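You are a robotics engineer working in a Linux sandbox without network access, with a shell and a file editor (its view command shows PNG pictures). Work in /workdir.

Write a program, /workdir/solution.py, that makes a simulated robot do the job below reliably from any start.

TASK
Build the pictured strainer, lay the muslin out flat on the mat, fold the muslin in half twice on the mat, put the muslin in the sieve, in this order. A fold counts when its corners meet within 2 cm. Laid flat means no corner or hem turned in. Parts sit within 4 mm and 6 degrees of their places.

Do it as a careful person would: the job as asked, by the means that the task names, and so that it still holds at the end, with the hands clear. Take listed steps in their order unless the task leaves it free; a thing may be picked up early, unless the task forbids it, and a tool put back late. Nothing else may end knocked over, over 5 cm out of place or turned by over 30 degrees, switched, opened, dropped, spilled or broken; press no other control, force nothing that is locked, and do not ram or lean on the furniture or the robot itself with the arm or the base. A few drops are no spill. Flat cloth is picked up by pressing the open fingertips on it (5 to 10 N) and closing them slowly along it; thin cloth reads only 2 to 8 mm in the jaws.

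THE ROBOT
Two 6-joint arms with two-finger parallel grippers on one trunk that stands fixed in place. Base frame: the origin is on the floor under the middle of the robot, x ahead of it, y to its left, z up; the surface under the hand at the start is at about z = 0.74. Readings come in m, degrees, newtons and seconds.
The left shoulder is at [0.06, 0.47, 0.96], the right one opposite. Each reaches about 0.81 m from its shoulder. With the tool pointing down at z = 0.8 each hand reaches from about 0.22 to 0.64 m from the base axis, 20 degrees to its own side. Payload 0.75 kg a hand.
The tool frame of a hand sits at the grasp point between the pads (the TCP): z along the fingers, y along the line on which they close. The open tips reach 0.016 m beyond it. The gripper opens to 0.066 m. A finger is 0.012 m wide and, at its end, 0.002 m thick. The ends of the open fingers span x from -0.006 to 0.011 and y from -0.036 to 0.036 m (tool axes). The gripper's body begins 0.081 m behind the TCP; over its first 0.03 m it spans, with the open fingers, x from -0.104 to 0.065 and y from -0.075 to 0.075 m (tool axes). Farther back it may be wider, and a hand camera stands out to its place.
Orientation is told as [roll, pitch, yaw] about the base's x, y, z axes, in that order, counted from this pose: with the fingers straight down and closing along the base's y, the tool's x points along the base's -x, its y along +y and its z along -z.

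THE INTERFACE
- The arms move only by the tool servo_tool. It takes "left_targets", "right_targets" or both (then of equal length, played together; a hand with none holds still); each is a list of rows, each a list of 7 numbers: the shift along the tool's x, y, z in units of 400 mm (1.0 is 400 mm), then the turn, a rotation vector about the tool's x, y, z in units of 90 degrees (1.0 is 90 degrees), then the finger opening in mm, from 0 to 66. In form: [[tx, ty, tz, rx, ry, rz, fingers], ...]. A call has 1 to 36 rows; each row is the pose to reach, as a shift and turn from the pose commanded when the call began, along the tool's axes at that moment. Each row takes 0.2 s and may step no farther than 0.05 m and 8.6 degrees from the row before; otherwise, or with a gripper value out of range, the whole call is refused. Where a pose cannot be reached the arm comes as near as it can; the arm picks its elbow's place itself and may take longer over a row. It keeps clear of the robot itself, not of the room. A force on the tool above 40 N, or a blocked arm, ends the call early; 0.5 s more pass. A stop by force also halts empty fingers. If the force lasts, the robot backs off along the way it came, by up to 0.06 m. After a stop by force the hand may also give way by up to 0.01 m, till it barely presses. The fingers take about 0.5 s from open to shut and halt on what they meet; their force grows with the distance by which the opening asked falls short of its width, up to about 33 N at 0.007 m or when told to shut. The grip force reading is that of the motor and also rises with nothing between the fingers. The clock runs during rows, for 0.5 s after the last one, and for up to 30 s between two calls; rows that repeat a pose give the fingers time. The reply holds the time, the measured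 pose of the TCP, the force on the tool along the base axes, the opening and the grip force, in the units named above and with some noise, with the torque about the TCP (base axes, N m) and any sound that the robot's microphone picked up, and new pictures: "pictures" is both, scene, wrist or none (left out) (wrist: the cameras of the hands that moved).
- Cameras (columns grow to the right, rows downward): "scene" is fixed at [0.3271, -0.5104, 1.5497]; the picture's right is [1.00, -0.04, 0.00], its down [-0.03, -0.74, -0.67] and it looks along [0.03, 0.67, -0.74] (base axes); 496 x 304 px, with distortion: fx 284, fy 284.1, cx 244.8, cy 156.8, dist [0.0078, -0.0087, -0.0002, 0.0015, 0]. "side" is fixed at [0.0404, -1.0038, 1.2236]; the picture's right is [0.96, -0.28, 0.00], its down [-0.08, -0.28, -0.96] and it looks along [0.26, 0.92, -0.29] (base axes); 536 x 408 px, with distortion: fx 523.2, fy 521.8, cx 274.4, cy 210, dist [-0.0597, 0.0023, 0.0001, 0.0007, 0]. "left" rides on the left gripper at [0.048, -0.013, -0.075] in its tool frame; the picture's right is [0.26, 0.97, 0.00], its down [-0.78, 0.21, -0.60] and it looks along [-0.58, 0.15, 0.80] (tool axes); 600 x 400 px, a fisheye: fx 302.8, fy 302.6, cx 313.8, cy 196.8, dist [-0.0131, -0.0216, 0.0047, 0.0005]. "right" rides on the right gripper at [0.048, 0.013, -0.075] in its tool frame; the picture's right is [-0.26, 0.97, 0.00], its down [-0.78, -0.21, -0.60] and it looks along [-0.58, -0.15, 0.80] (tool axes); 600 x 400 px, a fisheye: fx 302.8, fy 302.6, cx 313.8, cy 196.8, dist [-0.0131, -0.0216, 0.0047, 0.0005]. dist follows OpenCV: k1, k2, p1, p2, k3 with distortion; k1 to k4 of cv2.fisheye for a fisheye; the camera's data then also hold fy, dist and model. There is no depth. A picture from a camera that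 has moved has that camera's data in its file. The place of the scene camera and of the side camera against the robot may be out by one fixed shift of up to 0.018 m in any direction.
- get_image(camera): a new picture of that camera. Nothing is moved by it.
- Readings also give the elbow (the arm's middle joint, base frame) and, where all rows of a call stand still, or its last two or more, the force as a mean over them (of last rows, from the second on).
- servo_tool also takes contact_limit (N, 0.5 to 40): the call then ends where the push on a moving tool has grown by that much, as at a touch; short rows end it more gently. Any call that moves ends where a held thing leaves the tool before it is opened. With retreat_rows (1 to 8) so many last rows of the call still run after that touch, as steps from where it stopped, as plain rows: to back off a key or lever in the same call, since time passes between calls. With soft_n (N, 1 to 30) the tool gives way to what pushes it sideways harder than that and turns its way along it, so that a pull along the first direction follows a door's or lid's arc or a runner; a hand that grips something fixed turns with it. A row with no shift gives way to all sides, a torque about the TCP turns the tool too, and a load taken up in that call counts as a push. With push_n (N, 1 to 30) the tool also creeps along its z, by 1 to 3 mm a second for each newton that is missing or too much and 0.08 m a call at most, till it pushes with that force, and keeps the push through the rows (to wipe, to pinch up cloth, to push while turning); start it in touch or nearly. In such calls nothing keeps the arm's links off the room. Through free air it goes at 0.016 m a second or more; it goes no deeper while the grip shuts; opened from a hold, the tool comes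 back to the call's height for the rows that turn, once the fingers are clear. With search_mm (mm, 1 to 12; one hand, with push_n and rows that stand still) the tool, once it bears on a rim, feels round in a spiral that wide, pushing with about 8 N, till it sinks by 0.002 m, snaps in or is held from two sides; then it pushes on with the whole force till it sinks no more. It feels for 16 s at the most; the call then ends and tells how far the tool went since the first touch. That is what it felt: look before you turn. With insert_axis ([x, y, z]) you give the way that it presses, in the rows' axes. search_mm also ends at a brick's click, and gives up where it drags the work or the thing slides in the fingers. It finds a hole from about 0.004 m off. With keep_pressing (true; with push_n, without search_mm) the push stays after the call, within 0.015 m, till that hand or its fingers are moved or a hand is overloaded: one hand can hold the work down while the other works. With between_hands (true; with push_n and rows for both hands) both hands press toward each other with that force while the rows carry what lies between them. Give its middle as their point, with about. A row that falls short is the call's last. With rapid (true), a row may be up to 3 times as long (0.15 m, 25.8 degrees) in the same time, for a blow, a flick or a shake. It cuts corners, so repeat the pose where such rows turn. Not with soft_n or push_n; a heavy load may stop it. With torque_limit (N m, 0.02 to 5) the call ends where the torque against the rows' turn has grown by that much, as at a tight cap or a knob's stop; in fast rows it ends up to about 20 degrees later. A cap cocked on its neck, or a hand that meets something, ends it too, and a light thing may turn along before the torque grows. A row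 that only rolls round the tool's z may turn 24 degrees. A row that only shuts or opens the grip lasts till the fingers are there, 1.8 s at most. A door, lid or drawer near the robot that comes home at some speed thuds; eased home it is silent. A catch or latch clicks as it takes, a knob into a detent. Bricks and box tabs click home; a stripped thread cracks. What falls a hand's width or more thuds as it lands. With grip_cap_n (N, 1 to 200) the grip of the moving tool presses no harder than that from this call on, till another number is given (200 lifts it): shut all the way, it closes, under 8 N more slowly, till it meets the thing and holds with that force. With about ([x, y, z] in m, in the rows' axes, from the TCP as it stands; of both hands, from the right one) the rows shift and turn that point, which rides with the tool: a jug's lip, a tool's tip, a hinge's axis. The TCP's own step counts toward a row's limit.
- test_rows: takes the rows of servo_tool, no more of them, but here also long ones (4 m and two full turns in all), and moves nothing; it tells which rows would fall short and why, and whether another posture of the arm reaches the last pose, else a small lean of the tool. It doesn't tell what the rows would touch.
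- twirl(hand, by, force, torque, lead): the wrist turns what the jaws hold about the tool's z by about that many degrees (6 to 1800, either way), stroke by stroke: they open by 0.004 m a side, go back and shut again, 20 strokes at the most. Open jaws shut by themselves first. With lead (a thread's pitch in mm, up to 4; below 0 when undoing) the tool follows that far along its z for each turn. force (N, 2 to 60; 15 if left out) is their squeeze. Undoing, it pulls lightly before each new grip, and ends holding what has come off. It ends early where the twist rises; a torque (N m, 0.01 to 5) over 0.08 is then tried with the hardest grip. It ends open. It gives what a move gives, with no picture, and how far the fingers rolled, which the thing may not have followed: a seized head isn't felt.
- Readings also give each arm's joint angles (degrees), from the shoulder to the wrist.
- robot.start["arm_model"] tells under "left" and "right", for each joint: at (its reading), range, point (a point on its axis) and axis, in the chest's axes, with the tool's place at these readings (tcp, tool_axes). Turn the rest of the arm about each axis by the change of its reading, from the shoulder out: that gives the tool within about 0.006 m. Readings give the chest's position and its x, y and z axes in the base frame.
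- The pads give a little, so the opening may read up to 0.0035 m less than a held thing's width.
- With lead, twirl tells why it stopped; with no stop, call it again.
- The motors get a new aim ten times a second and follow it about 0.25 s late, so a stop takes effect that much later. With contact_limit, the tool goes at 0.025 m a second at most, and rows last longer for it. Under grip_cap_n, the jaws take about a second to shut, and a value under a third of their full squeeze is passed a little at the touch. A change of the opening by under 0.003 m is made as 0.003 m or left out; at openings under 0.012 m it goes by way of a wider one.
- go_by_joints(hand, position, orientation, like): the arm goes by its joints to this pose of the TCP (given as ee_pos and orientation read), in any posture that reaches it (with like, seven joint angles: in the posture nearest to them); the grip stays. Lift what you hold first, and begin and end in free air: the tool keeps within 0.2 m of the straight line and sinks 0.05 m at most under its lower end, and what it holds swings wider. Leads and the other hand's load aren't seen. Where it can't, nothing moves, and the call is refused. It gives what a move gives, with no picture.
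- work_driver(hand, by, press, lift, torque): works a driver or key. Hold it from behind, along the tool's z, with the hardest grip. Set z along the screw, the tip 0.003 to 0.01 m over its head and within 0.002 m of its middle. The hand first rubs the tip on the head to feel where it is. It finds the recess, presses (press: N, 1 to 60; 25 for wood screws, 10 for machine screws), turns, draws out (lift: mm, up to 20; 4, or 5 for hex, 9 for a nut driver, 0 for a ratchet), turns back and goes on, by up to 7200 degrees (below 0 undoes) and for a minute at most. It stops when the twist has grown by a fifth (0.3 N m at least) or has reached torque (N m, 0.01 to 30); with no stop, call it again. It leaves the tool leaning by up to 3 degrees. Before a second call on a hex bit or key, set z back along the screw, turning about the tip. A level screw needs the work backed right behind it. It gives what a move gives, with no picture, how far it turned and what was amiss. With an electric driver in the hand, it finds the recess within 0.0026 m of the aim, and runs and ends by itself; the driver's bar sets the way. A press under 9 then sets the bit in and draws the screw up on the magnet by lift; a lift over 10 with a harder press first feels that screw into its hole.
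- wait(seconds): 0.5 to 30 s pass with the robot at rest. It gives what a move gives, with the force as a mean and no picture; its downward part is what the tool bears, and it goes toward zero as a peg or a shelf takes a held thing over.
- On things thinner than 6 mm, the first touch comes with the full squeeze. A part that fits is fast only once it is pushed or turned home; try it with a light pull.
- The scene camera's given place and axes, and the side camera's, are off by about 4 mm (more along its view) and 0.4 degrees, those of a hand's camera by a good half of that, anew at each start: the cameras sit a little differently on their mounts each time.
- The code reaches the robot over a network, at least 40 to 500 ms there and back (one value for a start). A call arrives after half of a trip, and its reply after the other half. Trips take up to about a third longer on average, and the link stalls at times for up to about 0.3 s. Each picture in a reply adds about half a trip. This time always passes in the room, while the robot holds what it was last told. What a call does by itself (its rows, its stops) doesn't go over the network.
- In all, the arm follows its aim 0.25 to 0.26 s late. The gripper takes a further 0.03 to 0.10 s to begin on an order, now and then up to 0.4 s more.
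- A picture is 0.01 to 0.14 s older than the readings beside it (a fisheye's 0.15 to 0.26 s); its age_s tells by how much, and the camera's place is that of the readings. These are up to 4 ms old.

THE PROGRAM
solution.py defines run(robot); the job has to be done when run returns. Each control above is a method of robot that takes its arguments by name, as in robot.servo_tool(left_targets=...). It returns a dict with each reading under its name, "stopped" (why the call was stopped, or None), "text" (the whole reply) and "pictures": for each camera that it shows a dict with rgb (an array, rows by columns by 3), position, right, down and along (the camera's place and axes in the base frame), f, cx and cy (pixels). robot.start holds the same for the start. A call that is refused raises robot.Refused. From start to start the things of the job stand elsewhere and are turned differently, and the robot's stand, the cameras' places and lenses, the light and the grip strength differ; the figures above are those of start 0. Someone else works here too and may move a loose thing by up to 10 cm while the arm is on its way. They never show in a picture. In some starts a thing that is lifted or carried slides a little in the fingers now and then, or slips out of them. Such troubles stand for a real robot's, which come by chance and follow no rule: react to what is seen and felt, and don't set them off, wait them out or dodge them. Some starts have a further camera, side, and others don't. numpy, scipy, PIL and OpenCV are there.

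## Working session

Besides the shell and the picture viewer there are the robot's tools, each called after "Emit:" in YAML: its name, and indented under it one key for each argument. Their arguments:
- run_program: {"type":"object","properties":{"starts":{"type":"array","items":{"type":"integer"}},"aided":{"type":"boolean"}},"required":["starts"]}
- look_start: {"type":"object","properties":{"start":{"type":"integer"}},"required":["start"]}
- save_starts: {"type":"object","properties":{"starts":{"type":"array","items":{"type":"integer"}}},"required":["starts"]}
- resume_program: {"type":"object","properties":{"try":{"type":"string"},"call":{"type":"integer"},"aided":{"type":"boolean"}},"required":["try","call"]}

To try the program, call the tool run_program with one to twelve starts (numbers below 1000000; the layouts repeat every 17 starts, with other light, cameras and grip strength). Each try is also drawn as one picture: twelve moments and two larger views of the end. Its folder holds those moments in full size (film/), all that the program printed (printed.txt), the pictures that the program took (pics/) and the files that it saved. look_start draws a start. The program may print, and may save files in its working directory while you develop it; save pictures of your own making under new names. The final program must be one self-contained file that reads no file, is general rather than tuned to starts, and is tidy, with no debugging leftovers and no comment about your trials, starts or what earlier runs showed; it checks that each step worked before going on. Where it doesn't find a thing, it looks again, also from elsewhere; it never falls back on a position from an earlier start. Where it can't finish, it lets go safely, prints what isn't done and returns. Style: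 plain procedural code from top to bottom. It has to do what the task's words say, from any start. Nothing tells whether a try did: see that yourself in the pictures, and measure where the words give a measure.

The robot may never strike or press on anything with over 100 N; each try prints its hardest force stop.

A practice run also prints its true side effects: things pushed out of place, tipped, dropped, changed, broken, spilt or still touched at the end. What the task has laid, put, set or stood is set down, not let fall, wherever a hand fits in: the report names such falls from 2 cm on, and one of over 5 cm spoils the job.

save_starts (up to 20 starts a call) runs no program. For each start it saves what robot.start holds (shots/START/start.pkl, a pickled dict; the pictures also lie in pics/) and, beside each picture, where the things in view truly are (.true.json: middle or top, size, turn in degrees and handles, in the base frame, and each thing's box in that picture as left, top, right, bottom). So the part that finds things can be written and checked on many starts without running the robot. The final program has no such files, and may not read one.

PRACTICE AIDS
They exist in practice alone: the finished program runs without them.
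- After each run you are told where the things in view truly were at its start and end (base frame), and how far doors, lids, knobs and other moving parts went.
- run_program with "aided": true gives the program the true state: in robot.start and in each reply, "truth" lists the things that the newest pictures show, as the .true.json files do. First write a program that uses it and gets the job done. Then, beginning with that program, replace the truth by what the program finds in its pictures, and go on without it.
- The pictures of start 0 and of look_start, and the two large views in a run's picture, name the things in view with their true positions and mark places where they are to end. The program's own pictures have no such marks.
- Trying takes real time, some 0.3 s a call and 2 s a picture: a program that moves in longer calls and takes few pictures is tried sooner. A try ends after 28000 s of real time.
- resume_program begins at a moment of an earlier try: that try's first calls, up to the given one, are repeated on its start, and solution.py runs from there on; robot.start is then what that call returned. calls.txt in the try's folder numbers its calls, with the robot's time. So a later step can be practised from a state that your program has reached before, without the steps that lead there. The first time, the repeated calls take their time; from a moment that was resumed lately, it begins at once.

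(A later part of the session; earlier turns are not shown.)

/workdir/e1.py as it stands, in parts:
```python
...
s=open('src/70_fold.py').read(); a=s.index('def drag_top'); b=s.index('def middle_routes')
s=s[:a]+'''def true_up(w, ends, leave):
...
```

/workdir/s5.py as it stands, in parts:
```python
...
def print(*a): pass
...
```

```bash
cd /workdir && cat t14.py | cut -c1-220; echo ------; cat t20.py | cut -c1-220; for r in 031 032 033 034 035 036 037 038; do echo "== $r"; ls -d runs/${r}_*; tail -n 25 runs/${r}_*/log.txt | cut -c1-170 | grep -v stroked | tail -14; done
```

```text
def rel(w, tag, origin=None):
    c = cloth_state(w, tag); d = np.linalg.norm(c[:, None] - c[None], axis=2)
    print("   SPREAD", tag, "max %.0f" % (d.max() * 1e3), "pairs", (np.sort(d, 1)[:, 1] * 1e3).round(), *([] if origin is None else ["from tip", ((c - origin) * 1e3).round().tolist()]))
def strip_places(w):
    return [lay_frame(w) @ upright(0, 0, 0, np.pi / 2)]
_middle_routes = middle_routes
def middle_routes(w, hand, spot, middle, way, swing, end):
    return _middle_routes(w, hand, spot, middle, way, swing, end) if way[0] * w["_trail"] > 0 else []
def centre_route(w, hand, grasp, cs, swing, side, middle, droop):
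    spot = tip_of(grasp["held"]); axis = np.cross(cs, UP); R = grasp["held"][:3, :3]
    trail = side * rot(UP * swing) @ axis; end = middle + .075 * trail
    over = end - 0.225 * trail
    stages = [(spot + UP * .06, 0., 0.), (spot - .02 * cs + UP * .13, .4, 0.), ((spot + over) / 2 + UP * .19, .8, .5), (over + UP * .185, 1., 1.), (end - .19 * trail + UP * .135, 1., 1.), (end - .05 * trail + UP * .04, 1
    route = [at_tip(rot(UP * swing * t) @ rot(axis * droop * s) @ R, p) for p, s, t in stages]
    yaws = [split_turn(w[hand], T)[2] for T in [grasp["held"]] + route]
    return (route, trail) if np.abs(np.diff(yaws)).max() < 2 and all(fits(w, hand, T, .003) for T in route[::-1]) else (None, None)
def fold_centre(w, cloth, half=.026, inset=.012, droop=.785):
    corners = corners_of(cloth); cs = w["closed_side"]
    a, b = sorted(corners, key=lambda p: p @ cs)[2:]; al = unit(b - a); cs = np.cross(UP, al) * np.sign(np.cross(UP, al) @ cs)
    spot = (a + b) / 2 - inset * cs; style = (.001, .001 + 2 * half, .001 + half); opts = []; mat = place_of(w, "mat")[:3, 3]
    for hand in HANDS:
        for lean in (0., .2, -.2):
            for g in grasps_at(w, hand, spot - style[2] * al, al, style, -lean * cs):
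                for swing in np.radians(np.arange(-150, 151, 30)):
                    for side in (1, -1):
                        r, trail = centre_route(w, hand, g, cs, swing, side, mat, droop)
                        if r: opts.append((g["cost"] + (hand == "right") + .3 * abs(swing), hand, g, r, trail, swing))
    _, hand, g, r, trail, swing = min(opts, key=lambda o: o[0]); other = [h for h in HANDS if h != hand][0]
    print("centre", len(opts), hand, np.degrees(split_turn(w[hand], g["pose"])).round(), trail, cs, spot, "swing", np.degrees(swing))
    if not pinch(w, {hand: g}): return
    eye = watch_pose(w, other, mat + UP * .08, 0., .4, .9)
    if eye is not None and min(clearance(w, {other: eye, hand: T}) for T in r) > .01: travel(w, {other: eye}, grip=OPEN)
    for k, T in enumerate(r):
        carry(w, {hand: [T]}, .018); rel(w, "stage %d" % k, tip_of(tool(w, hand))); snap(w, other, tip_of(T) * [1, 1, .5] + UP * .372, "s%d" % k, 120)
    w["closed_corner"] = trail
    let_go(w, {hand: trail}, 0.024)
def run(robot):
    global MIDDLE_RIDGE
    w = resumed(robot, "023_start5/ck_049n.pkl"); w["on_mat"] = True; w["found"] = {"mat"}
    w["_trail"] = -1; MIDDLE_RIDGE = (.001, .057, .029)
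    cloth = search_cloth(w)
    fold_first(w, cloth); cloth = search_cloth(w); rel(w, "fold1"); checkpoint(w, "strip")
    fold_centre(w, cloth); cloth = search_cloth(w); rel(w, "fold2"); checkpoint(w, "quarter")
------

def both_shot(w, tag, p):
    rel(w, tag); snap(w, "right", p, tag, 100)
def gather(w, hand, g, push, lift):
    o = opening_for(g)
    if push:
        touch_down(w, {hand: g["pose"]}); press(w, push, {hand: [o]})
    move_hands(w, {hand: [raised(g["pose"], miss_of(w, hand, g["pose"], TIP)[2])] * 6}, grip={hand: [*np.linspace(o, 13., 6), 0., 0., 0.]}, forces={hand: -push * UP})
    shut = w[hand]["opening"]; move(w, hand, raised(g["pose"], lift), step=.012, grip=0.); print("gathered", shut, w[hand]["opening"])
def centre_lay(w, hand, R, spot, trail, end, lean=.6):
    axis = np.cross(UP, trail); lean_at = lambda s: rot(axis * lean * s) @ R
    stages = [(spot + UP * .12, 0.), (end - .17 * trail + UP * .135, 1.), (end - .13 * trail + UP * .098, 1.), (end - .045 * trail + UP * .04, 1.), (end + UP * .008, 1.)]
    route = [at_tip(lean_at(s), p) for p, s in stages]; print("fits", [fits(w, hand, T, .003) for T in route]); return route
def run(robot):
    w = resumed(robot, "032_start5/ck_016.pkl"); hand = "left"
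    cloth = search_cloth(w); corners = corners_of(cloth); cs = w["closed_side"]
    a, b = sorted(corners, key=lambda p: p @ cs)[2:]; al = unit(b - a); al *= np.sign(al[1]); cs = np.cross(UP, al) * np.sign(np.cross(UP, al) @ cs)
    mid = corners.mean(0); style = (.001, .057, .029); c0 = (a + b) / 2
    G = lambda inset: min(grasps_at(w, hand, c0 - inset * cs - style[2] * al, al, style), key=lambda g: g["cost"])
    eye = watch_pose(w, "right", mid + UP * .03, -1.2, .33, .9)
    g = G(.006); print(np.degrees(split_turn(w[hand], g["pose"])).round(), c0, mid)
    travel(w, {hand: raised(g["pose"], .08), "right": eye}, {hand: [raised(g["pose"], .014)], "right": [eye]}, grip={hand: [56.], "right": [OPEN]}, learn=True)
    for inset, nxt in ((.006, .032), (.032, .058), (.058, None)):
        g = G(inset); gather(w, hand, g, 6., .045); both_shot(w, "up %d" % (inset * 1e3), mid + UP * .02)
        if nxt:
            move(w, hand, raised(g["pose"], .035), step=.012); set_grips(w, [hand], 56.)
            move(w, hand, raised(G(nxt)["pose"], .035), raised(G(nxt)["pose"], .014), step=.014, grip=56.); both_shot(w, "over", mid + UP * .02)
    checkpoint(w, "held")
    route = centre_lay(w, hand, g["pose"][:3, :3], tip_of(g["pose"]), al, mid + .06 * al)
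    for k, T in enumerate(route):
        carry(w, {hand: [T]}, .018); both_shot(w, "s%d" % k, tip_of(T) * [1, 1, .5] + UP * .372)
    let_go(w, {hand: al}, .024); both_shot(w, "done", mid)
    cloth = search_cloth(w); rel(w, "fold2"); checkpoint(w, "quarter")
== 031
runs/031_start5
          ~~~~~~~~^^^^^^^^^^
  File "solution.py", line 567, in place_of
    return pose(rot([*lean, 0.0]) @ rot(UP * yaw), (x, y, z))
                ~~~^^^^^^^^^^^^^^
  File "solution.py", line 18, in rot
    return cv2.Rodrigues(np.asarray(vector, float))[0]
           ~~~~~~~~~~~~~^^^^^^^^^^^^^^^^^^^^^^^^^^^
cv2.error: OpenCV(4.12.0) /io/opencv/modules/calib3d/src/calibration_base.cpp:131: error: (-2:Unspecified error) in function 'void cv::Rodrigues(cv::InputArray, cv::Outpu
> Input matrix must be 1x3 or 3x1 for a rotation vector, or 3x3 for a rotation matrix:
>     '((srcSz == Size(3, 1) || srcSz == Size(1, 3)) && srccn == 1) || (srcSz == Size(1, 1) && srccn == 3) || (srcSz == Size(3, 3) && srccn == 1)'
> where
>     'srcSz' is [1 x 1]


== 032
runs/032_start5
[ 30 249.3]    SPREAD stage 3 max 67 pairs [40. 13. 13. 40.] from tip [[-11.0, -40.0, -150.0], [-39.0, 2.0, -132.0], [-44.0, 13.0, -127.0], [7.0, -15.0, -124.0]]
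[ 32 252.0]   cloth stage 4 [[0.262, 0.006, 0.745], [0.24, 0.052, 0.747], [0.236, 0.061, 0.752], [0.291, 0.03, 0.753]] 0.17 0.892 [0.051 0.011 0.063 0.038]
[ 32 252.0]    SPREAD stage 4 max 63 pairs [38. 11. 11. 38.] from tip [[-23.0, -39.0, -133.0], [-45.0, 7.0, -131.0], [-49.0, 16.0, -126.0], [6.0, -15.0, -125.0]]
[ 34 256.0]   cloth stage 5 [[0.276, 0.004, 0.745], [0.295, 0.044, 0.754], [0.301, 0.056, 0.751], [0.32, 0.01, 0.749]] 0.25 0.797 [0.045 0.014 0.05  0.045]
[ 34 256.0]    SPREAD stage 5 max 58 pairs [45. 14. 14. 42.] from tip [[-143.0, -1.0, -39.0], [-124.0, 39.0, -30.0], [-118.0, 51.0, -33.0], [-99.0, 5.0, -35.0]]
[ 36 258.7]   cloth stage 6 [[0.323, -0.016, 0.745], [0.336, 0.029, 0.761], [0.34, 0.041, 0.756], [0.35, 0.001, 0.75]] 0.25 0.785 [0.049 0.014 0.042 0.032]
[ 36 258.7]    SPREAD stage 6 max 60 pairs [32. 14. 14. 32.] from tip [[-142.0, -4.0, -9.0], [-129.0, 41.0, 7.0], [-125.0, 53.0, 2.0], [-115.0, 13.0, -4.0]]
[ 41 272.4] observe mat left True 82 1.0 0.3 [0.3962 0.0112 0.744  0.2323 0.     0.    ]
[ 41 272.4] observe mat right True 86 1.0 0.1 [0.3962 0.0111 0.744  0.2329 0.     0.    ]
[ 41 272.4] seen 0.255 0.0158 [0.103  0.1312 0.118  0.1454] gaps [102. 104.  92.  90.] 0
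[ 41 272.4]   cloth seen [[0.323, -0.016, 0.745], [0.334, 0.03, 0.759], [0.339, 0.043, 0.753], [0.349, 0.001, 0.75]] 0.26 0.778 [0.049 0.015 0.043 0.031]
[ 41 272.4]   cloth fold2 [[0.323, -0.016, 0.745], [0.334, 0.03, 0.759], [0.339, 0.043, 0.753], [0.349, 0.001, 0.75]] 0.26 0.778 [0.049 0.015 0.043 0.031]
[ 41 272.4]    SPREAD fold2 max 62 pairs [31. 15. 15. 31.]
[ 41 272.4] checkpoint quarter
== 033
runs/033_start5
[ 11 234.4]    SPREAD slid max 242 pairs [12.  6.  6. 12.] z [4. 1. 5. 8.]
[ 14 239.3] lifted 0.0019
[ 14 239.3]   cloth lifted [[0.482, -0.088, 0.75], [0.407, 0.138, 0.745], [0.407, 0.144, 0.748], [0.457, -0.054, 0.802]] 0.4 0.827 [0.238 0.007 0.211 0.067]
[ 14 239.3]    SPREAD lifted max 244 pairs [67.  7.  7. 67.] z [ 6.  1.  4. 58.]
[ 18 249.5] turned [0.7102 0.7573 1.9172]
[ 18 249.5]   cloth down [[0.463, 0.084, 0.747], [0.406, 0.138, 0.745], [0.406, 0.146, 0.748], [0.423, 0.129, 0.763]] 0.25 0.782 [0.079 0.009 0.028 0.062]
[ 18 249.5]    SPREAD down max 84 pairs [62.  9.  9. 26.] z [ 3.  1.  4. 19.]
[ 22 255.3]   cloth released [[0.465, 0.087, 0.746], [0.406, 0.138, 0.745], [0.406, 0.146, 0.746], [0.412, 0.154, 0.757]] 0.28 0.781 [0.078 0.008 0.015 0.086]
[ 22 255.3]    SPREAD released max 86 pairs [78.  8.  8. 15.] z [ 2.  1.  2. 13.]
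[ 26 266.0] down ('left', np.float64(5.1), np.float64(2.6))
[ 27 269.3] smoothed ('left', array([-0.8304, -1.6833, -0.2613]), array([ 2.1, -2.8,  2.7]))
[ 28 271.3]   cloth smoothed [[0.463, 0.098, 0.747], [0.406, 0.138, 0.745], [0.406, 0.147, 0.746], [0.411, 0.16, 0.751]] 0.29 0.782 [0.07  0.009 0.015 0.081]
[ 28 271.3]    SPREAD smoothed max 81 pairs [70.  9.  9. 15.] z [3. 1. 2. 7.]
[ 29 274.8] checkpoint quarter
== 034
runs/034_start5
[ 13 235.3]    SPREAD a 21 max 242 pairs [13.  7.  7. 13.] z [2. 1. 4. 2.]
[ 15 237.7] at 17.0 0.0166 [ 1.5156 -2.9187  0.2028] [ 0.3  0.1 15.3]
[ 15 237.7]   cloth a 17 [[0.479, -0.091, 0.746], [0.408, 0.137, 0.745], [0.414, 0.14, 0.748], [0.466, -0.087, 0.746]] 0.48 0.763 [0.239 0.007 0.233 0.014]
[ 15 237.7]    SPREAD a 17 max 240 pairs [14.  7.  7. 14.] z [2. 1. 4. 2.]
[ 17 240.1] at 13.0 0.0134 [ 1.3104 -2.6676  0.2548] [ 1.3  0.5 12.2]
[ 17 240.1]   cloth a 13 [[0.479, -0.091, 0.746], [0.408, 0.137, 0.745], [0.414, 0.14, 0.748], [0.464, -0.086, 0.746]] 0.48 0.763 [0.239 0.007 0.231 0.016]
[ 17 240.1]    SPREAD a 13 max 240 pairs [16.  7.  7. 16.] z [2. 1. 4. 2.]
[ 19 242.6] at 0.0 0.0048 [ 2.6854 -7.1714  0.4126] [-1.4 -6.3 12.2]
[ 19 242.6]   cloth a 0 [[0.479, -0.091, 0.746], [0.408, 0.137, 0.745], [0.417, 0.138, 0.748], [0.462, -0.086, 0.746]] 0.48 0.762 [0.239 0.01  0.228 0.018]
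[ 19 242.6]    SPREAD a 0 max 239 pairs [18. 10. 10. 18.] z [2. 1. 4. 2.]
[ 21 245.0]   cloth up1 [[0.479, -0.091, 0.746], [0.408, 0.137, 0.745], [0.417, 0.138, 0.748], [0.458, -0.077, 0.766]] 0.48 0.779 [0.239 0.01  0.22  0.032]
[ 21 245.0]    SPREAD up1 max 239 pairs [32. 10. 10. 32.] z [ 2.  1.  4. 22.]
[ 23 247.7]   cloth up3 [[0.479, -0.091, 0.746], [0.408, 0.137, 0.745], [0.417, 0.138, 0.748], [0.447, -0.048, 0.805]] 0.46 0.817 [0.239 0.01  0.197 0.08 ]
[ 23 247.7]    SPREAD up3 max 239 pairs [80. 10. 10. 80.] z [ 2.  1.  4. 61.]
== 035
runs/035_start5
[ 40 234.4] checkpoint lifted
[ 41 240.2] turned [1.2057 0.568  2.7832] [14.  4. 17.]
[ 41 240.2]   cloth down [[0.425, 0.053, 0.75], [0.406, 0.103, 0.747], [0.404, 0.106, 0.757], [0.406, 0.062, 0.779]] 0.24 0.783 [0.054 0.011 0.049 0.036]
[ 41 240.2]    SPREAD down max 57 pairs [36. 11. 11. 36.] z [ 6.  3. 13. 35.]
[ 42 240.2] checkpoint down
[ 45 245.8]   cloth released [[0.416, 0.097, 0.763], [0.407, 0.103, 0.745], [0.405, 0.109, 0.746], [0.402, 0.101, 0.753]] 0.25 0.765 [0.021 0.006 0.011 0.018]
[ 45 245.8]    SPREAD released max 24 pairs [18.  6.  6. 10.] z [19.  1.  2.  9.]
[ 47 251.9] observe mat left True 80 1.0 7.2 [0.3934 0.0201 0.744  0.2413 0.     0.    ]
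[ 47 251.9] observe mat right True 88 0.99 0.8 [0.3933 0.0206 0.744  0.2416 0.     0.    ]
[ 47 251.9] seen 0.249 0.0067 [0.1186 0.1204 0.1193 0.1225] gaps [87. 90. 86. 94.] 0
[ 47 251.9]   cloth seen [[0.416, 0.097, 0.763], [0.407, 0.103, 0.745], [0.405, 0.109, 0.746], [0.402, 0.101, 0.753]] 0.25 0.765 [0.021 0.006 0.011 0.018]
[ 47 251.9]   cloth fold2 [[0.416, 0.097, 0.763], [0.407, 0.103, 0.745], [0.405, 0.109, 0.746], [0.402, 0.101, 0.753]] 0.25 0.765 [0.021 0.006 0.011 0.018]
[ 47 251.9]    SPREAD fold2 max 24 pairs [18.  6.  6. 10.] z [19.  1.  2.  9.]
[ 47 251.9] checkpoint quarter
== 036
runs/036_start5
[ 20 234.8]   cloth up1 [[0.484, -0.131, 0.744], [0.411, 0.093, 0.748], [0.408, 0.099, 0.752], [0.477, -0.119, 0.776]] 0.46 0.789 [0.236 0.008 0.23  0.035]
[ 20 234.8]    SPREAD up1 max 242 pairs [35.  8.  8. 35.] z [ 0.  4.  8. 32.]
[ 22 237.9]   cloth up3 [[0.484, -0.131, 0.745], [0.411, 0.093, 0.747], [0.408, 0.099, 0.752], [0.464, -0.083, 0.822]] 0.44 0.833 [0.236 0.008 0.203 0.093]
[ 22 237.9]    SPREAD up3 max 242 pairs [93.  8.  8. 93.] z [ 1.  3.  8. 78.]
[ 24 237.9] zone 557 304
[ 24 237.9] left? True 0.0016
[ 24 237.9] checkpoint lifted
[ 25 243.9] turned [ 0.6346 -0.5377 -0.6107] [16.  5. 17.]
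[ 25 243.9]   cloth down [[0.493, -0.037, 0.745], [0.411, 0.094, 0.745], [0.408, 0.102, 0.75], [0.409, 0.082, 0.772]] 0.29 0.78 [0.155 0.01  0.03  0.148]
[ 25 243.9]    SPREAD down max 163 pairs [148.  10.  10.  30.] z [ 1.  1.  6. 28.]
[ 26 243.9] checkpoint down
[ 29 249.5]   cloth released [[0.493, -0.037, 0.745], [0.411, 0.094, 0.745], [0.408, 0.102, 0.748], [0.401, 0.103, 0.756]] 0.31 0.779 [0.155 0.009 0.011 0.168]
[ 29 249.5]    SPREAD released max 168 pairs [155.   9.   9.  11.] z [ 1.  1.  4. 12.]
[ 30 249.5] checkpoint quarter
== 037
runs/037_start5
[ 37 276.9]    SPREAD 16,8 max 250 pairs [18. 37. 37. 18.] z [ 1. 14.  5.  1.]
[ 39 281.7] at 16 10 [ 2.0315 -1.9924  2.7474] [ 0.6 -1.1 -1.1]
[ 39 281.7]   cloth 16,10 [[0.478, -0.091, 0.745], [0.406, 0.128, 0.764], [0.441, 0.126, 0.75], [0.472, -0.108, 0.745]] 0.51 0.767 [0.231 0.038 0.236 0.018]
[ 39 281.7]    SPREAD 16,10 max 246 pairs [18. 38. 38. 18.] z [ 1. 20.  6.  1.]
[ 41 284.0] at 24 2 [ 2.4909 -0.6207  2.357 ] [ 0.3 -0.9 -0.1]
[ 41 284.0]   cloth 24,2 [[0.478, -0.091, 0.745], [0.402, 0.121, 0.762], [0.44, 0.126, 0.749], [0.472, -0.108, 0.745]] 0.5 0.773 [0.226 0.04  0.236 0.018]
[ 41 284.0]    SPREAD 24,2 max 240 pairs [18. 40. 40. 18.] z [ 1. 18.  5.  1.]
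[ 43 287.0] shut 0.0 [ 1.7806 -1.3738  1.7576]
[ 43 287.0]   cloth shut [[0.478, -0.091, 0.745], [0.403, 0.134, 0.754], [0.441, 0.127, 0.748], [0.472, -0.108, 0.745]] 0.51 0.765 [0.237 0.039 0.237 0.018]
[ 43 287.0]    SPREAD shut max 252 pairs [18. 39. 39. 18.] z [ 1. 10.  4.  1.]
[ 45 289.8]   cloth up [[0.478, -0.091, 0.745], [0.403, 0.131, 0.758], [0.441, 0.127, 0.748], [0.472, -0.108, 0.745]] 0.51 0.765 [0.235 0.039 0.237 0.018]
[ 45 289.8]    SPREAD up max 249 pairs [18. 39. 39. 18.] z [ 1. 14.  4.  1.]
[ 47 289.8] zone 498 314
[ 47 289.8] left? True 0.0
== 038
runs/038_start5
[ 32 282.5]    SPREAD s2 max 43 pairs [27. 16. 16. 27.] z [39. 22. 38. 59.]
[ 34 285.6]   cloth s3 [[0.438, -0.024, 0.758], [0.421, -0.03, 0.746], [0.417, 0.0, 0.744], [0.419, -0.009, 0.764]] 0.16 0.821 [0.022 0.03  0.022 0.025]
[ 34 285.6]    SPREAD s3 max 35 pairs [22. 22. 22. 22.] z [14.  2.  0. 20.]
[ 36 288.5]   cloth s4 [[0.433, 0.014, 0.748], [0.418, -0.004, 0.745], [0.423, 0.022, 0.745], [0.412, 0.029, 0.749]] 0.19 0.788 [0.024 0.026 0.014 0.026]
[ 36 288.5]    SPREAD s4 max 34 pairs [13. 24. 13. 14.] z [4. 1. 1. 5.]
[ 40 294.3]   cloth done [[0.432, 0.022, 0.748], [0.417, 0.004, 0.745], [0.423, 0.022, 0.745], [0.414, 0.036, 0.75]] 0.22 0.78 [0.024 0.019 0.017 0.023]
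[ 40 294.3]    SPREAD done max 33 pairs [ 9. 19.  9. 17.] z [4. 1. 1. 6.]
[ 42 301.1] observe mat left True 81 0.98 0.7 [0.3948 0.0104 0.744  0.2308 0.     0.    ]
[ 42 301.1] observe mat right True 86 1.0 2.4 [0.3955 0.0108 0.744  0.2329 0.     0.    ]
[ 42 301.1] seen 0.215 0.0101 [0.0894 0.1133 0.1231 0.1239] gaps [ 99. 102. 101.  86.] 0
[ 42 301.1]   cloth seen [[0.432, 0.022, 0.748], [0.417, 0.004, 0.745], [0.423, 0.022, 0.745], [0.414, 0.036, 0.75]] 0.22 0.78 [0.024 0.019 0.017 0.023]
[ 42 301.1]   cloth fold2 [[0.432, 0.022, 0.748], [0.417, 0.004, 0.745], [0.423, 0.022, 0.745], [0.414, 0.036, 0.75]] 0.22 0.78 [0.024 0.019 0.017 0.023]
[ 42 301.1]    SPREAD fold2 max 33 pairs [ 9. 19.  9. 17.] z [4. 1. 1. 6.]
[ 42 301.1] checkpoint quarter
```

```bash
cd /workdir && grep -n -A28 "^def touch_down" src/*.py | cut -d- -f3- ; grep -n -A14 -E "^def (press|feel_height|come_over|rise)\b" src/*.py | cut -d- -f3- ; sed -n 96,128p src/63_pinch.py; cat rp.py | head -50; sed -n '/468\.[0-9]\] carry/,/526/p' runs/042_start63/log.txt | cut -c1-200 | head -40
```

```text
src/40_space.py:142:def touch_down(w, poses):
    """Lower the tools to these poses, and on by small steps until something holds them back."""
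    goals = {hand: raised(T, -0.003) for hand, T in poses.items()}
    for _ in range(8):
        move_hands(w, {hand: [T] for hand, T in goals.items()}, step=0.005)
        print("down", *[(h, round(miss_of(w, h, T, TIP)[2] * 1e3, 1), w[h]["force"][2]) for h, T in goals.items()])  # DEV
        goals = {hand: raised(T, -0.004) for hand, T in goals.items() if miss_of(w, hand, T, TIP)[2] < 0.002}
        if not goals:
            break


def feel_height(w, spots, height):
    """Touch a bare surface of known height with the shut fingertips, to learn where these are."""
    travel(w, {hand: raised(T, 0.07) for hand, T in spots.items()}, {hand: [raised(T, 0.018)] for hand, T in spots.items()},
           grip=0.0, learn=True)
    touch_down(w, {hand: raised(T, 0.009) for hand, T in spots.items()})
    press(w, 6.0, dict.fromkeys(spots, [0.0] * 2))
    for hand in spots:
        learn_touch(w, hand, height)
    rise(w, spots, 0.07)
src/40_space.py:123:def press(w, force, openings):
    """Bear down with this force where the tools are, while each hand's fingers take its openings."""
    aims = within_row_limits(w, {hand: [pressing_aim(w[hand], w[hand]["q"], force)] * len(own) for hand, own in openings.items()})
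    return play(w, aims, {hand: [own[0]] * (len(aims[hand]) - len(own)) + own for hand, own in openings.items()})


def watch(w, poses):
    """Go to these poses with open fingers and take a view from each."""
    if not travel(w, poses, grip=OPEN, pictures="wrist"):
        rise(w, poses, 0.06)
        travel(w, poses, grip=OPEN, pictures="wrist")
    pictures = w["reply"]["pictures"]
    return [make_view(w, hand, pictures[hand]) if hand in pictures else look(w, hand) for hand in poses]


src/40_space.py:138:def rise(w, hands, height, **options):
    return move_hands(w, {hand: [raised(tool(w, hand), height)] for hand in hands}, **options)


def touch_down(w, poses):
    """Lower the tools to these poses, and on by small steps until something holds them back."""
    goals = {hand: raised(T, -0.003) for hand, T in poses.items()}
    for _ in range(8):
        move_hands(w, {hand: [T] for hand, T in goals.items()}, step=0.005)
        print("down", *[(h, round(miss_of(w, h, T, TIP)[2] * 1e3, 1), w[h]["force"][2]) for h, T in goals.items()])  # DEV
        goals = {hand: raised(T, -0.004) for hand, T in goals.items() if miss_of(w, hand, T, TIP)[2] < 0.002}
        if not goals:
            break


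src/40_space.py:153:def feel_height(w, spots, height):
    """Touch a bare surface of known height with the shut fingertips, to learn where these are."""
    travel(w, {hand: raised(T, 0.07) for hand, T in spots.items()}, {hand: [raised(T, 0.018)] for hand, T in spots.items()},
           grip=0.0, learn=True)
    touch_down(w, {hand: raised(T, 0.009) for hand, T in spots.items()})
    press(w, 6.0, dict.fromkeys(spots, [0.0] * 2))
    for hand in spots:
        learn_touch(w, hand, height)
    rise(w, spots, 0.07)

src/63_pinch.py:116:def come_over(w, poses, grips):
    """Bring these hands down to just above their poses, with the other one out of the way."""
    park_others(w, poses)
    travel(w, {hand: raised(T, 0.08) for hand, T in poses.items()}, {hand: [raised(T, 0.014)] for hand, T in poses.items()},
           grip=grips, learn=True)


def pinch(w, grasps, again=True):
    """Take the muslin with these grasps, and again with wider ones where they come up empty; tell whether all hold it."""
    come_over(w, {hand: grasp["pose"] for hand, grasp in grasps.items()},
              {hand: [opening_for(grasp)] for hand, grasp in grasps.items()})
    close_on_cloth(w, grasps)
    empty = {hand: widened(grasp) for hand, grasp in grasps.items() if not holds_cloth(w, hand)}
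    if again and empty and clearance(w, {hand: grasp["pose"] for hand, grasp in empty.items()}) > 0:
        grasps.update(empty)
    print('lifted', [w[h]['opening'] for h in grasps])  # DEV
    regain_aims(w, grasps)


def in_turns(w, tasks):
    """Deal out tasks, each a dict with its hand and pose: two at a time where there is room for both hands."""
    tasks = list(tasks)
    while tasks:
        first = tasks.pop(0)
        partners = [k for k, task in enumerate(tasks) if task["hand"] != first["hand"]
                    and clearance(w, {own["hand"]: own["pose"] for own in (first, task)}) > 0.005]
        yield {task["hand"]: task for task in [first] + [tasks.pop(k) for k in partners[:1]]}


def park_others(w, hands):
    for hand in HANDS:
        if hand not in hands and np.linalg.norm(miss_of(w, hand, park(w, hand))) > 0.03:
            travel(w, {hand: park(w, hand)})


def come_over(w, poses, grips):
    """Bring these hands down to just above their poses, with the other one out of the way."""
    park_others(w, poses)
    travel(w, {hand: raised(T, 0.08) for hand, T in poses.items()}, {hand: [raised(T, 0.014)] for hand, T in poses.items()},
           grip=grips, learn=True)


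def pinch(w, grasps, again=True):
    """Take the muslin with these grasps, and again with wider ones where they come up empty; tell whether all hold it."""
    come_over(w, {hand: grasp["pose"] for hand, grasp in grasps.items()},
              {hand: [opening_for(grasp)] for hand, grasp in grasps.items()})
    close_on_cloth(w, grasps)
    empty = {hand: widened(grasp) for hand, grasp in grasps.items() if not holds_cloth(w, hand)}
"""load the library and logged runs offline"""
import glob, pickle, os, sys
exec(''.join(open(f).read() for f in sorted(glob.glob('/workdir/src/[1-8]*.py'))))
np.set_printoptions(precision=4,suppress=True,linewidth=190)
def load(run):
    if not os.path.isdir(run): run=glob.glob(f'/workdir/runs/{run}*')[0]
    s,L=pickle.load(open(run+'/log.pkl','rb'))
    files={c:sorted(glob.glob(f'{run}/pics/*_{c}.png')) for c in('left','right','scene','side')}
    need={c:sum(c in r.get('pictures',{}) for r in [s]+[l[2] for l in L]) for c in files}
    files={c:f[len(f)-need[c]:] for c,f in files.items()}
    for r in [s]+[l[2] for l in L]:
        for c,p in r.get('pictures',{}).items():
            p['file']=files[c].pop(0);p['rgb']=cv2.imread(p['file'])[...,::-1].copy()
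    return s,L
class Replay:
    class Refused(Exception): pass
    class End(BaseException): pass
    def __init__(s,run,upto=None): s.start,s.L=load(run);s.k=0;s.upto=upto or len(s.L)
    def __getattr__(s,name):
        def call(**k):
            if s.k>=s.upto: raise s.End('end')
            n,kk,r=s.L[s.k]
            if n!=name: raise s.End(f'diverged at {s.k}: {name} vs {n}')
            s.k+=1
            if 'refused' in r: raise s.Refused(r['refused'])
            return r
        return call
def mmdeg(v): return np.r_[v[:3]*1e3,np.degrees(v[3:])].round(2)
def save(name,img,scale=1):
    if scale!=1: img=cv2.resize(img,None,fx=scale,fy=scale,interpolation=cv2.INTER_CUBIC if scale>1 else cv2.INTER_AREA)
    cv2.imwrite(name,img[...,::-1] if img.ndim==3 else img)
def grid(ims,cols):
    h=max(i.shape[0] for i in ims);w=max(i.shape[1] for i in ims)
    M=np.zeros((h*((len(ims)+cols-1)//cols),w*cols,3),np.uint8)
    for k,i in enumerate(ims): M[k//cols*h:k//cols*h+i.shape[0],k%cols*w:k%cols*w+i.shape[1]]=i if i.ndim==3 else i[...,None]
    return M
def draw(view,T,E,im=None,col=(255,0,0),sc=1):
    im=cv2.resize(view['rgb'],None,fx=sc,fy=sc,interpolation=cv2.INTER_CUBIC) if im is None else im
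    for u in project(view,apply(T,E[:,:3])): cv2.circle(im,tuple(int(round((v+.5)*sc-.5)) for v in u),1 if sc>1.5 else 0,col,-1)
    return im
def label(im,t):
    im=im.copy();cv2.putText(im,str(t),(4,18),0,.6,(255,0,0),2);return im
def world_at(run,call,ck=None):
    """w with the filter of the last checkpoint at or before the call (or the given one), and the views taken up to it"""
    s,L=load(run); cks=sorted(glob.glob(run+'/ck_*.pkl')); f=[c for c in cks if int(c[-7:-4])<=(call if ck is None else ck)][-1]
    w=pickle.load(open(f,'rb')); w['quiet']=True; views={}
    for k,(n,a,r) in enumerate(L[:call+1]):
        if 'refused' in r: continue
        if 'left_ee_pos' in r: take_readings(w,r)
        for h in HANDS:
[154 468.8] carry (-0.008, 0.038, 0.038, 0.0042) 0.0 [-5. -0.  1.] [  0.  -0. -44.]
[157 481.4] down ('left', np.float64(6.8), np.float64(1.0))
[158 482.3] pressed left (-0.008, 0.038, 0.038, 0.0042) [2.3382 0.4653 2.9738] [ 2.2 -1.2  3.4] [-5. -0.  1.]
[159 484.9] shut left 0.0019 [1.5613 6.069  2.5252] [-1.1  3.   6.5]
[160 486.8] lifted [0.0019]
[160 486.8]   cloth pinched [[0.483, 0.16, 0.77], [0.471, 0.161, 0.776], [0.479, 0.16, 0.767], [0.469, 0.179, 0.745]] 0.25 0.777 [0.013 0.012 0.031 0.034]
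[160 486.8] F2 pinched   L2  -8  -3  1 | U2  -8 -20 23 | U1 -12 -13 32 | L1  -5 -23 26 | spread 36 planar 24
[161 489.4]   cloth lifted [[0.484, 0.129, 0.816], [0.472, 0.13, 0.822], [0.48, 0.13, 0.813], [0.469, 0.179, 0.745]] 0.24 0.822 [0.013 0.012 0.085 0.088]
[161 489.4] F2 lifted    L2  -8  -3  1 | U2 -30 -40 69 | U1 -35 -34 78 | L1 -28 -44 72 | spread 91 planar 52
[162 489.4] zone 320 185
[165 496.0] stroked ('left', array([-2.0278, -0.2017,  0.1084]), array([-1.7,  0.9, -0.9]))
[167 500.5] overhang left [ 6.3 -7.5]
[168 505.6] observe mat left True 83 1.0 0.2 [0.4389 0.0599 0.7438 0.3471 0.     0.    ]
[168 505.6] observe mat right True 87 0.99 1.5 [0.4392 0.0601 0.7438 0.3477 0.     0.    ]
[168 505.6] seen 0.257 0.0051 [0.1236 0.1259 0.1169 0.1231] gaps [89. 90. 90. 89.] [5. 7. 5. 2.] 0
[168 505.6]   cloth seen [[0.486, 0.167, 0.752], [0.474, 0.176, 0.756], [0.479, 0.191, 0.745], [0.469, 0.18, 0.745]] 0.26 0.776 [0.016 0.019 0.015 0.023]
[168 505.6] F2 seen      L2  -7  -2  1 | U2  15  -0  1 | U1   0  -6 12 | L1   1 -21  8 | spread 26 planar 25
[168 505.6] checkpoint seen
[168 505.6] carry (-0.008, 0.046, 0.046, 0.0042) 0.0 [-4. -0.  1.] [ 0. -0. 46.]
[171 518.4] down ('left', np.float64(6.2), np.float64(0.7))
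[172 519.3] pressed left (-0.008, 0.046, 0.046, 0.0042) [ 0.4476 -0.0726  2.8176] [ 2.1 -1.3  5.4] [-4. -0.  1.]
[173 522.0] shut left 0.0029 [0.8881 6.4583 2.7948] [-3.5  4.4  4.5]
[174 523.9] lifted [0.0029]
[174 523.9]   cloth pinched [[0.484, 0.149, 0.779], [0.478, 0.149, 0.78], [0.482, 0.148, 0.769], [0.471, 0.149, 0.773]] 0.24 0.78 [0.006 0.012 0.012 0.014]
[174 523.9] F2 pinched   L2 -30 -24 29 | U2   6  -9 25 | U1   5  -5 36 | L1   9 -10 35 | spread 14 planar 13
[175 526.4]   cloth lifted [[0.485, 0.117, 0.824], [0.479, 0.117, 0.825], [0.483, 0.118, 0.814], [0.472, 0.118, 0.818]] 0.2 0.825 [0.006 0.012 0.012 0.014]
```

```bash
cd /workdir && cat > k4.py <<'E'
import re,glob,sys,numpy as np
num=lambda s:[float(x) for x in re.findall(r'-?\d+\.?\d*(?:e-?\d+)?',s.replace('float64',''))]
def f2(l):
    out=[]
    for p in l.split('|')[:4]:
        p=re.sub(r'.*[LU][12]','',p);out.append([float(p[:4]),float(p[4:8]),float(p[8:11])])
    return np.array(out)
for kind in ('carry','turn'):
  for d in sorted(glob.glob('runs/04*')):
    try:L=open(d+'/log.txt').read().split('\n')
    except: continue
    on=False
    for i,l in enumerate(L):
        t=l.split('] ',1)[-1]
        if t.startswith(kind+' ('): on=True;dn=[]
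        if on and t.startswith('down'): dn.append(num(t))
        if t.startswith('pressed') and on: p=num(t)
        if t.startswith('shut') and on: s=num(t)
        if t.startswith('F2 lifted') and on:
            on=False;z=f2(t)[:,2];up=''.join('#' if v>40 else '.' for v in z)
            way=np.array([-.7,-.7]) if kind=='carry' else np.array([.65,.76]); way=np.array([0,-1.]) if kind=='carry' and abs(p[-1])<20 else way
            if kind=='carry' and abs(p[-1])>20: continue
            print(kind,d[5:8],d[-2:],up,'tab %2.0f low %.1f'%(p[1]*1e3,p[3]*1e3),'down',len(dn),'%4.1f'%(dn[-1][0]-3-4*(len(dn)-1)),'F %4.1f'%dn[-1][1],'pz %4.1f F %4.1f'%(p[6],p[9]),'sz %4.1f F %4.1f'%(s[3],s[6]),'lag %4.1f -> %4.1f  Fh %4.1f'%(way@p[4:6],way@s[1:3],way@s[4:6]),'op %.1f'%(s[0]*1e3))
E
python3 k4.py
```

```text
carry 040 34 #### tab 36 low 5.0 down 1  2.1 F 10.3 pz  2.1 F  9.4 sz  1.5 F  9.0 lag -1.2 -> -6.0  Fh -5.0 op 2.9
carry 040 36 #### tab 36 low 5.0 down 2 -3.9 F  9.1 pz -4.0 F 12.4 sz -4.5 F  5.7 lag  0.3 -> -6.4  Fh -5.2 op 3.3
carry 040 39 #### tab 36 low 5.0 down 1  2.4 F 10.3 pz  2.4 F  9.4 sz  1.5 F  5.8 lag -0.5 -> -5.9  Fh -1.5 op 2.3
carry 040 43 #### tab 36 low 5.0 down 1  1.5 F  5.9 pz  1.4 F 10.1 sz  0.8 F  4.1 lag  0.4 -> -5.3  Fh -1.2 op 3.5
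carry 040 50 .### tab 36 low 5.0 down 1  1.4 F  7.8 pz  1.4 F 10.9 sz  1.2 F  6.3 lag -0.4 -> -23.6  Fh  3.3 op 2.2
carry 040 50 #### tab 50 low 6.0 down 1  0.0 F  2.3 pz -0.3 F  5.8 sz  0.7 F 12.4 lag  1.2 -> -5.7  Fh -1.8 op 3.2
carry 041 52 .### tab 38 low 4.6 down 1 -0.2 F  4.4 pz -0.2 F  4.9 sz  0.2 F  8.4 lag -0.2 -> -4.9  Fh -4.9 op 2.7
carry 041 52 .### tab 46 low 4.6 down 1 -0.5 F  2.2 pz -0.6 F  5.3 sz -0.2 F 11.1 lag  0.5 -> -4.5  Fh -1.8 op 2.7
carry 041 52 .### tab 50 low 4.6 down 1 -0.9 F  4.3 pz -1.3 F 12.4 sz  0.1 F 11.1 lag -0.1 -> -5.5  Fh -6.2 op 2.7
carry 041 57 .### tab 38 low 4.6 down 2 -1.5 F  9.9 pz -1.3 F  8.8 sz  0.9 F 12.0 lag -1.2 -> -4.5  Fh -3.3 op 3.2
carry 041 59 #### tab 38 low 4.6 down 1  0.7 F  7.0 pz  0.6 F  9.1 sz  0.5 F 11.8 lag -1.5 -> -5.8  Fh -4.1 op 3.6
carry 041 61 .### tab 38 low 4.6 down 1  0.8 F  4.3 pz  0.7 F  5.0 sz  0.5 F 11.2 lag  0.5 -> -3.8  Fh -4.1 op 2.9
carry 041 61 #### tab 46 low 4.6 down 1  1.7 F 10.1 pz  1.5 F 11.8 sz  0.9 F 10.2 lag  1.3 -> -4.8  Fh -2.5 op 3.0
carry 041 62 ..## tab 38 low 4.6 down 1  1.0 F  3.8 pz  1.2 F  6.2 sz  1.7 F  8.7 lag  0.2 -> -6.2  Fh -3.1 op 2.5
carry 042 63 .### tab 38 low 4.2 down 1  3.8 F  1.0 pz  3.0 F  3.4 sz  2.5 F  6.5 lag -0.5 -> -6.1  Fh -3.0 op 1.9
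carry 042 63 #### tab 46 low 4.2 down 1  3.2 F  0.7 pz  2.8 F  5.4 sz  2.8 F  4.5 lag  0.1 -> -6.5  Fh -4.4 op 2.9
carry 042 64 .### tab 38 low 4.2 down 1  1.2 F  4.5 pz  1.1 F  8.7 sz  1.0 F  6.7 lag  0.8 -> -4.9  Fh -2.9 op 2.6
carry 042 64 .### tab 46 low 4.2 down 1  1.2 F  7.0 pz  1.2 F  6.6 sz  1.1 F  7.6 lag  1.7 -> -4.2  Fh -1.9 op 2.3
carry 042 65 ..## tab 38 low 4.2 down 1  1.6 F  8.1 pz  1.5 F 11.7 sz  1.6 F  7.0 lag -0.5 -> -5.7  Fh -5.2 op 2.4
carry 042 66 #### tab 38 low 4.2 down 1  1.1 F  7.6 pz  1.1 F 11.3 sz  0.8 F  7.0 lag -0.2 -> -4.4  Fh -2.5 op 3.9
carry 042 67 #### tab 38 low 4.2 down 1  0.9 F 11.4 pz  0.8 F 12.7 sz  0.6 F 13.8 lag -1.4 -> -7.0  Fh -5.8 op 4.1
carry 042 69 .### tab 38 low 4.2 down 1  1.1 F  4.1 pz  1.1 F  6.8 sz  1.1 F  5.5 lag  0.4 -> -5.6  Fh -3.9 op 2.5
carry 042 69 .### tab 46 low 4.2 down 1  0.8 F  5.4 pz  0.8 F  8.8 sz  0.9 F  3.6 lag -0.2 -> -25.9  Fh  2.2 op 2.2
carry 042 70 #### tab 38 low 4.2 down 1  1.2 F  8.9 pz  1.1 F 11.8 sz  1.5 F  7.2 lag -0.3 -> -6.2  Fh -5.7 op 2.6
carry 042 71 .### tab 38 low 4.2 down 1  1.2 F  8.2 pz  1.0 F 12.0 sz  1.2 F 11.5 lag -2.1 -> -4.9  Fh -4.6 op 3.4
carry 042 71 #### tab 46 low 4.2 down 1  1.4 F  4.2 pz  1.2 F  5.6 sz  1.1 F  9.5 lag  0.3 -> -5.8  Fh -4.6 op 3.1
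carry 042 73 .### tab 38 low 4.2 down 1  1.6 F  4.5 pz  1.6 F  7.9 sz  1.5 F  2.9 lag  0.4 -> -6.4  Fh -4.3 op 3.1
carry 042 73 .### tab 46 low 4.2 down 1  1.7 F  4.7 pz  1.7 F  3.7 sz  1.9 F  5.0 lag -0.1 -> -5.7  Fh -3.8 op 2.7
turn 041 52 ..## tab 27 low 2.8 down 1 -0.5 F  3.2 pz -0.4 F  6.1 sz  0.0 F  5.1 lag -0.5 -> -7.9  Fh -3.7 op 8.1
turn 041 53 ..## tab 27 low 2.8 down 1  0.4 F  3.2 pz  0.2 F 11.4 sz  3.9 F  4.1 lag -0.7 -> -3.3  Fh -1.1 op 3.0
turn 041 53 ..#. tab 33 low 2.8 down 1  0.5 F  0.8 pz  0.2 F  9.7 sz  0.8 F  6.1 lag -0.6 -> -5.1  Fh -0.8 op 1.8
turn 041 53 ..## tab 36 low 2.8 down 1  0.2 F  6.9 pz  0.1 F  6.2 sz  0.4 F  5.5 lag -1.2 -> -7.1  Fh -4.1 op 2.3
turn 041 55 ..#. tab 27 low 2.8 down 1  2.1 F  0.1 pz -0.4 F  4.2 sz -0.4 F  6.6 lag -0.7 -> -6.8  Fh -1.6 op 1.5
turn 041 55 ..## tab 33 low 2.8 down 1 -0.4 F  6.8 pz -0.4 F 12.8 sz -0.3 F  6.4 lag -2.1 -> -6.6  Fh -0.6 op 2.0
turn 041 55 ..## tab 36 low 2.8 down 1  0.2 F  0.2 pz -0.4 F 10.4 sz -0.9 F  3.2 lag  0.1 -> -9.3  Fh -1.1 op 2.2
turn 041 56 ..## tab 27 low 2.8 down 1  1.3 F  0.1 pz  1.2 F  4.9 sz  1.1 F  3.9 lag -1.5 -> -6.0  Fh  0.9 op 2.5
turn 041 56 ..## tab 33 low 2.8 down 1  1.5 F  0.2 pz  1.3 F  5.7 sz  1.0 F  4.0 lag -0.9 -> -4.0  Fh -0.3 op 3.4
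turn 041 56 ..## tab 36 low 2.8 down 1  1.4 F  0.4 pz  1.2 F  6.1 sz  0.9 F  9.1 lag -2.3 -> -8.5  Fh -6.3 op 2.7
turn 041 57 ..## tab 27 low 2.8 down 1  1.0 F  5.5 pz  1.0 F  8.9 sz  7.1 F  6.7 lag  0.7 -> -5.6  Fh -2.5 op 1.8
turn 041 59 ..## tab 27 low 2.8 down 1  1.3 F  7.3 pz  1.2 F 10.7 sz  1.2 F  6.2 lag -1.2 -> -3.6  Fh -2.7 op 2.0
turn 041 60 ..## tab 27 low 2.8 down 1  1.1 F  6.6 pz  1.1 F 11.1 sz  2.3 F  4.8 lag -0.3 -> -9.7  Fh -2.6 op 5.6
turn 041 61 ..## tab 27 low 2.8 down 1  0.9 F  4.3 pz  1.0 F  4.0 sz  0.7 F  2.8 lag  1.0 -> -5.7  Fh -0.6 op 1.6
turn 041 62 ..## tab 27 low 2.8 down 1  0.9 F  4.0 pz  0.9 F  7.1 sz  0.5 F  8.3 lag -0.8 -> -6.2  Fh -3.8 op 3.2
turn 042 63 ..## tab 27 low 2.7 down 1 -0.3 F  5.5 pz -0.2 F  9.5 sz  2.5 F  3.3 lag  0.5 -> -2.1  Fh  0.3 op 1.9
turn 042 64 ..#. tab 27 low 2.7 down 1  2.9 F  1.1 pz  1.0 F  6.3 sz  1.0 F  7.1 lag -1.6 -> -9.1  Fh -5.4 op 5.0
turn 042 64 ..## tab 33 low 2.7 down 1  2.0 F  1.2 pz  0.8 F  7.4 sz  0.5 F  3.8 lag -0.7 -> -6.7  Fh -1.5 op 2.6
turn 042 65 ..## tab 27 low 2.7 down 1 -0.4 F  4.7 pz -0.4 F  8.5 sz -0.5 F 10.0 lag -0.9 -> -6.6  Fh -7.0 op 2.1
turn 042 66 ..## tab 27 low 2.7 down 1 -0.2 F  6.1 pz -0.2 F  8.0 sz  0.3 F  1.7 lag -0.8 -> -3.7  Fh  2.4 op 1.6
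turn 042 67 ..## tab 27 low 2.7 down 1  2.0 F  0.2 pz  0.4 F  4.9 sz  0.1 F  4.5 lag -0.4 -> -1.5  Fh -1.6 op 1.4
turn 042 68 ..#. tab 27 low 2.7 down 1 -0.2 F  5.8 pz -0.4 F 11.6 sz  1.3 F  5.4 lag -1.5 -> -1.9  Fh -4.4 op 1.4
turn 042 68 ..#. tab 33 low 2.7 down 1  0.1 F  2.9 pz -0.1 F 10.2 sz  0.3 F  8.0 lag -0.5 -> -7.5  Fh -3.4 op 2.2
turn 042 68 ..#. tab 36 low 2.7 down 1  0.6 F  0.5 pz -0.2 F 10.1 sz  0.2 F  5.8 lag  1.5 -> -6.6  Fh -3.2 op 1.9
turn 042 69 ..#. tab 27 low 2.7 down 1  0.2 F -0.7 pz -0.3 F  6.4 sz -0.3 F  8.0 lag -0.8 -> -5.7  Fh -7.0 op 1.4
turn 042 69 ..## tab 33 low 2.7 down 1 -0.4 F  2.3 pz -0.5 F  8.7 sz -0.3 F  6.0 lag  0.3 -> -7.1  Fh -1.3 op 1.4
turn 042 70 ..## tab 27 low 2.7 down 1  0.5 F  5.4 pz  0.3 F 11.2 sz  0.4 F  5.3 lag -1.2 -> -2.3  Fh -0.8 op 2.1
turn 042 71 ..## tab 27 low 2.7 down 1  0.0 F -0.7 pz -1.6 F 10.2 sz  2.5 F  7.8 lag  0.2 -> -10.0  Fh -2.4 op 2.2
turn 042 72 ..## tab 33 low 2.7 down 1  0.7 F  4.7 pz  0.7 F 10.2 sz  0.2 F  8.8 lag -2.1 -> -7.7  Fh -6.2 op 2.2
turn 042 73 ..## tab 27 low 2.7 down 1  0.3 F  6.0 pz  0.3 F 11.9 sz  6.2 F 11.1 lag -1.0 -> -7.4  Fh -3.5 op 2.0
```

```bash
cd /workdir && cat > k5.py <<'E'
import re,glob,sys,ast,numpy as np
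num=lambda s:[float(x) for x in re.findall(r'-?\d+\.?\d*(?:e-?\d+)?',s.replace('float64',''))]
def f2(l):
    out=[]
    for p in l.split('|')[:4]:
        p=re.sub(r'.*[LU][12]','',p);out.append([float(p[:4]),float(p[4:8]),float(p[8:11])])
    return np.array(out)
for kind in ('carry','turn'):
  for d in sorted(glob.glob('runs/04*')):
    try:L=open(d+'/log.txt').read().split('\n')
    except: continue
    on=False;c=None;last=None
    for i,l in enumerate(L):
        t=l.split('] ',1)[-1].strip()
        if t.startswith('cloth '): c=np.array(ast.literal_eval(t[t.index('[['):t.index(']]')+2]))
        if t.startswith('F1 ') and '| lower' in t:
            lo=np.array(ast.literal_eval(t[t.index('[['):t.index(']]')+2])); low=[int(np.linalg.norm(c[:,:2]-p,axis=1).argmin()) for p in lo]
        if t.startswith('turn ('): r=int(num(t[t.rindex('['):])[1]<0)
        if t.startswith(kind+' ('): on=True;pre=last;c0=c;tab=num(t)[1]
        if t.startswith('F2 before') and on: pre=f2(t)
        if t.startswith('F2 pinched') and on: pin=f2(t);c1=c
        if t.startswith('F2 '): last=f2(t)
        if t.startswith('F2 lifted') and on:
            on=False;z=last[:,2];up=''.join('#' if v>40 else '.' for v in z)
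            k=low[r] if kind=='carry' else low[1-r]
            print(kind,d[5:8],d[-2:],up,'tab',tab,'index',k,'parity',k%2,'moved at pinch',((c1[k]-c0[k])*1e3).round(),'at lift',((c[k]-c0[k])*1e3).round())
E
python3 k5.py | sort -k1,1 -k10,10 -s
```

```text
Traceback (most recent call last):
  File "/workdir/k5.py", line 25, in <module>
    k=low[r] if kind=='carry' else low[1-r]
          ^
NameError: name 'r' is not defined. Did you mean: 're'?
```

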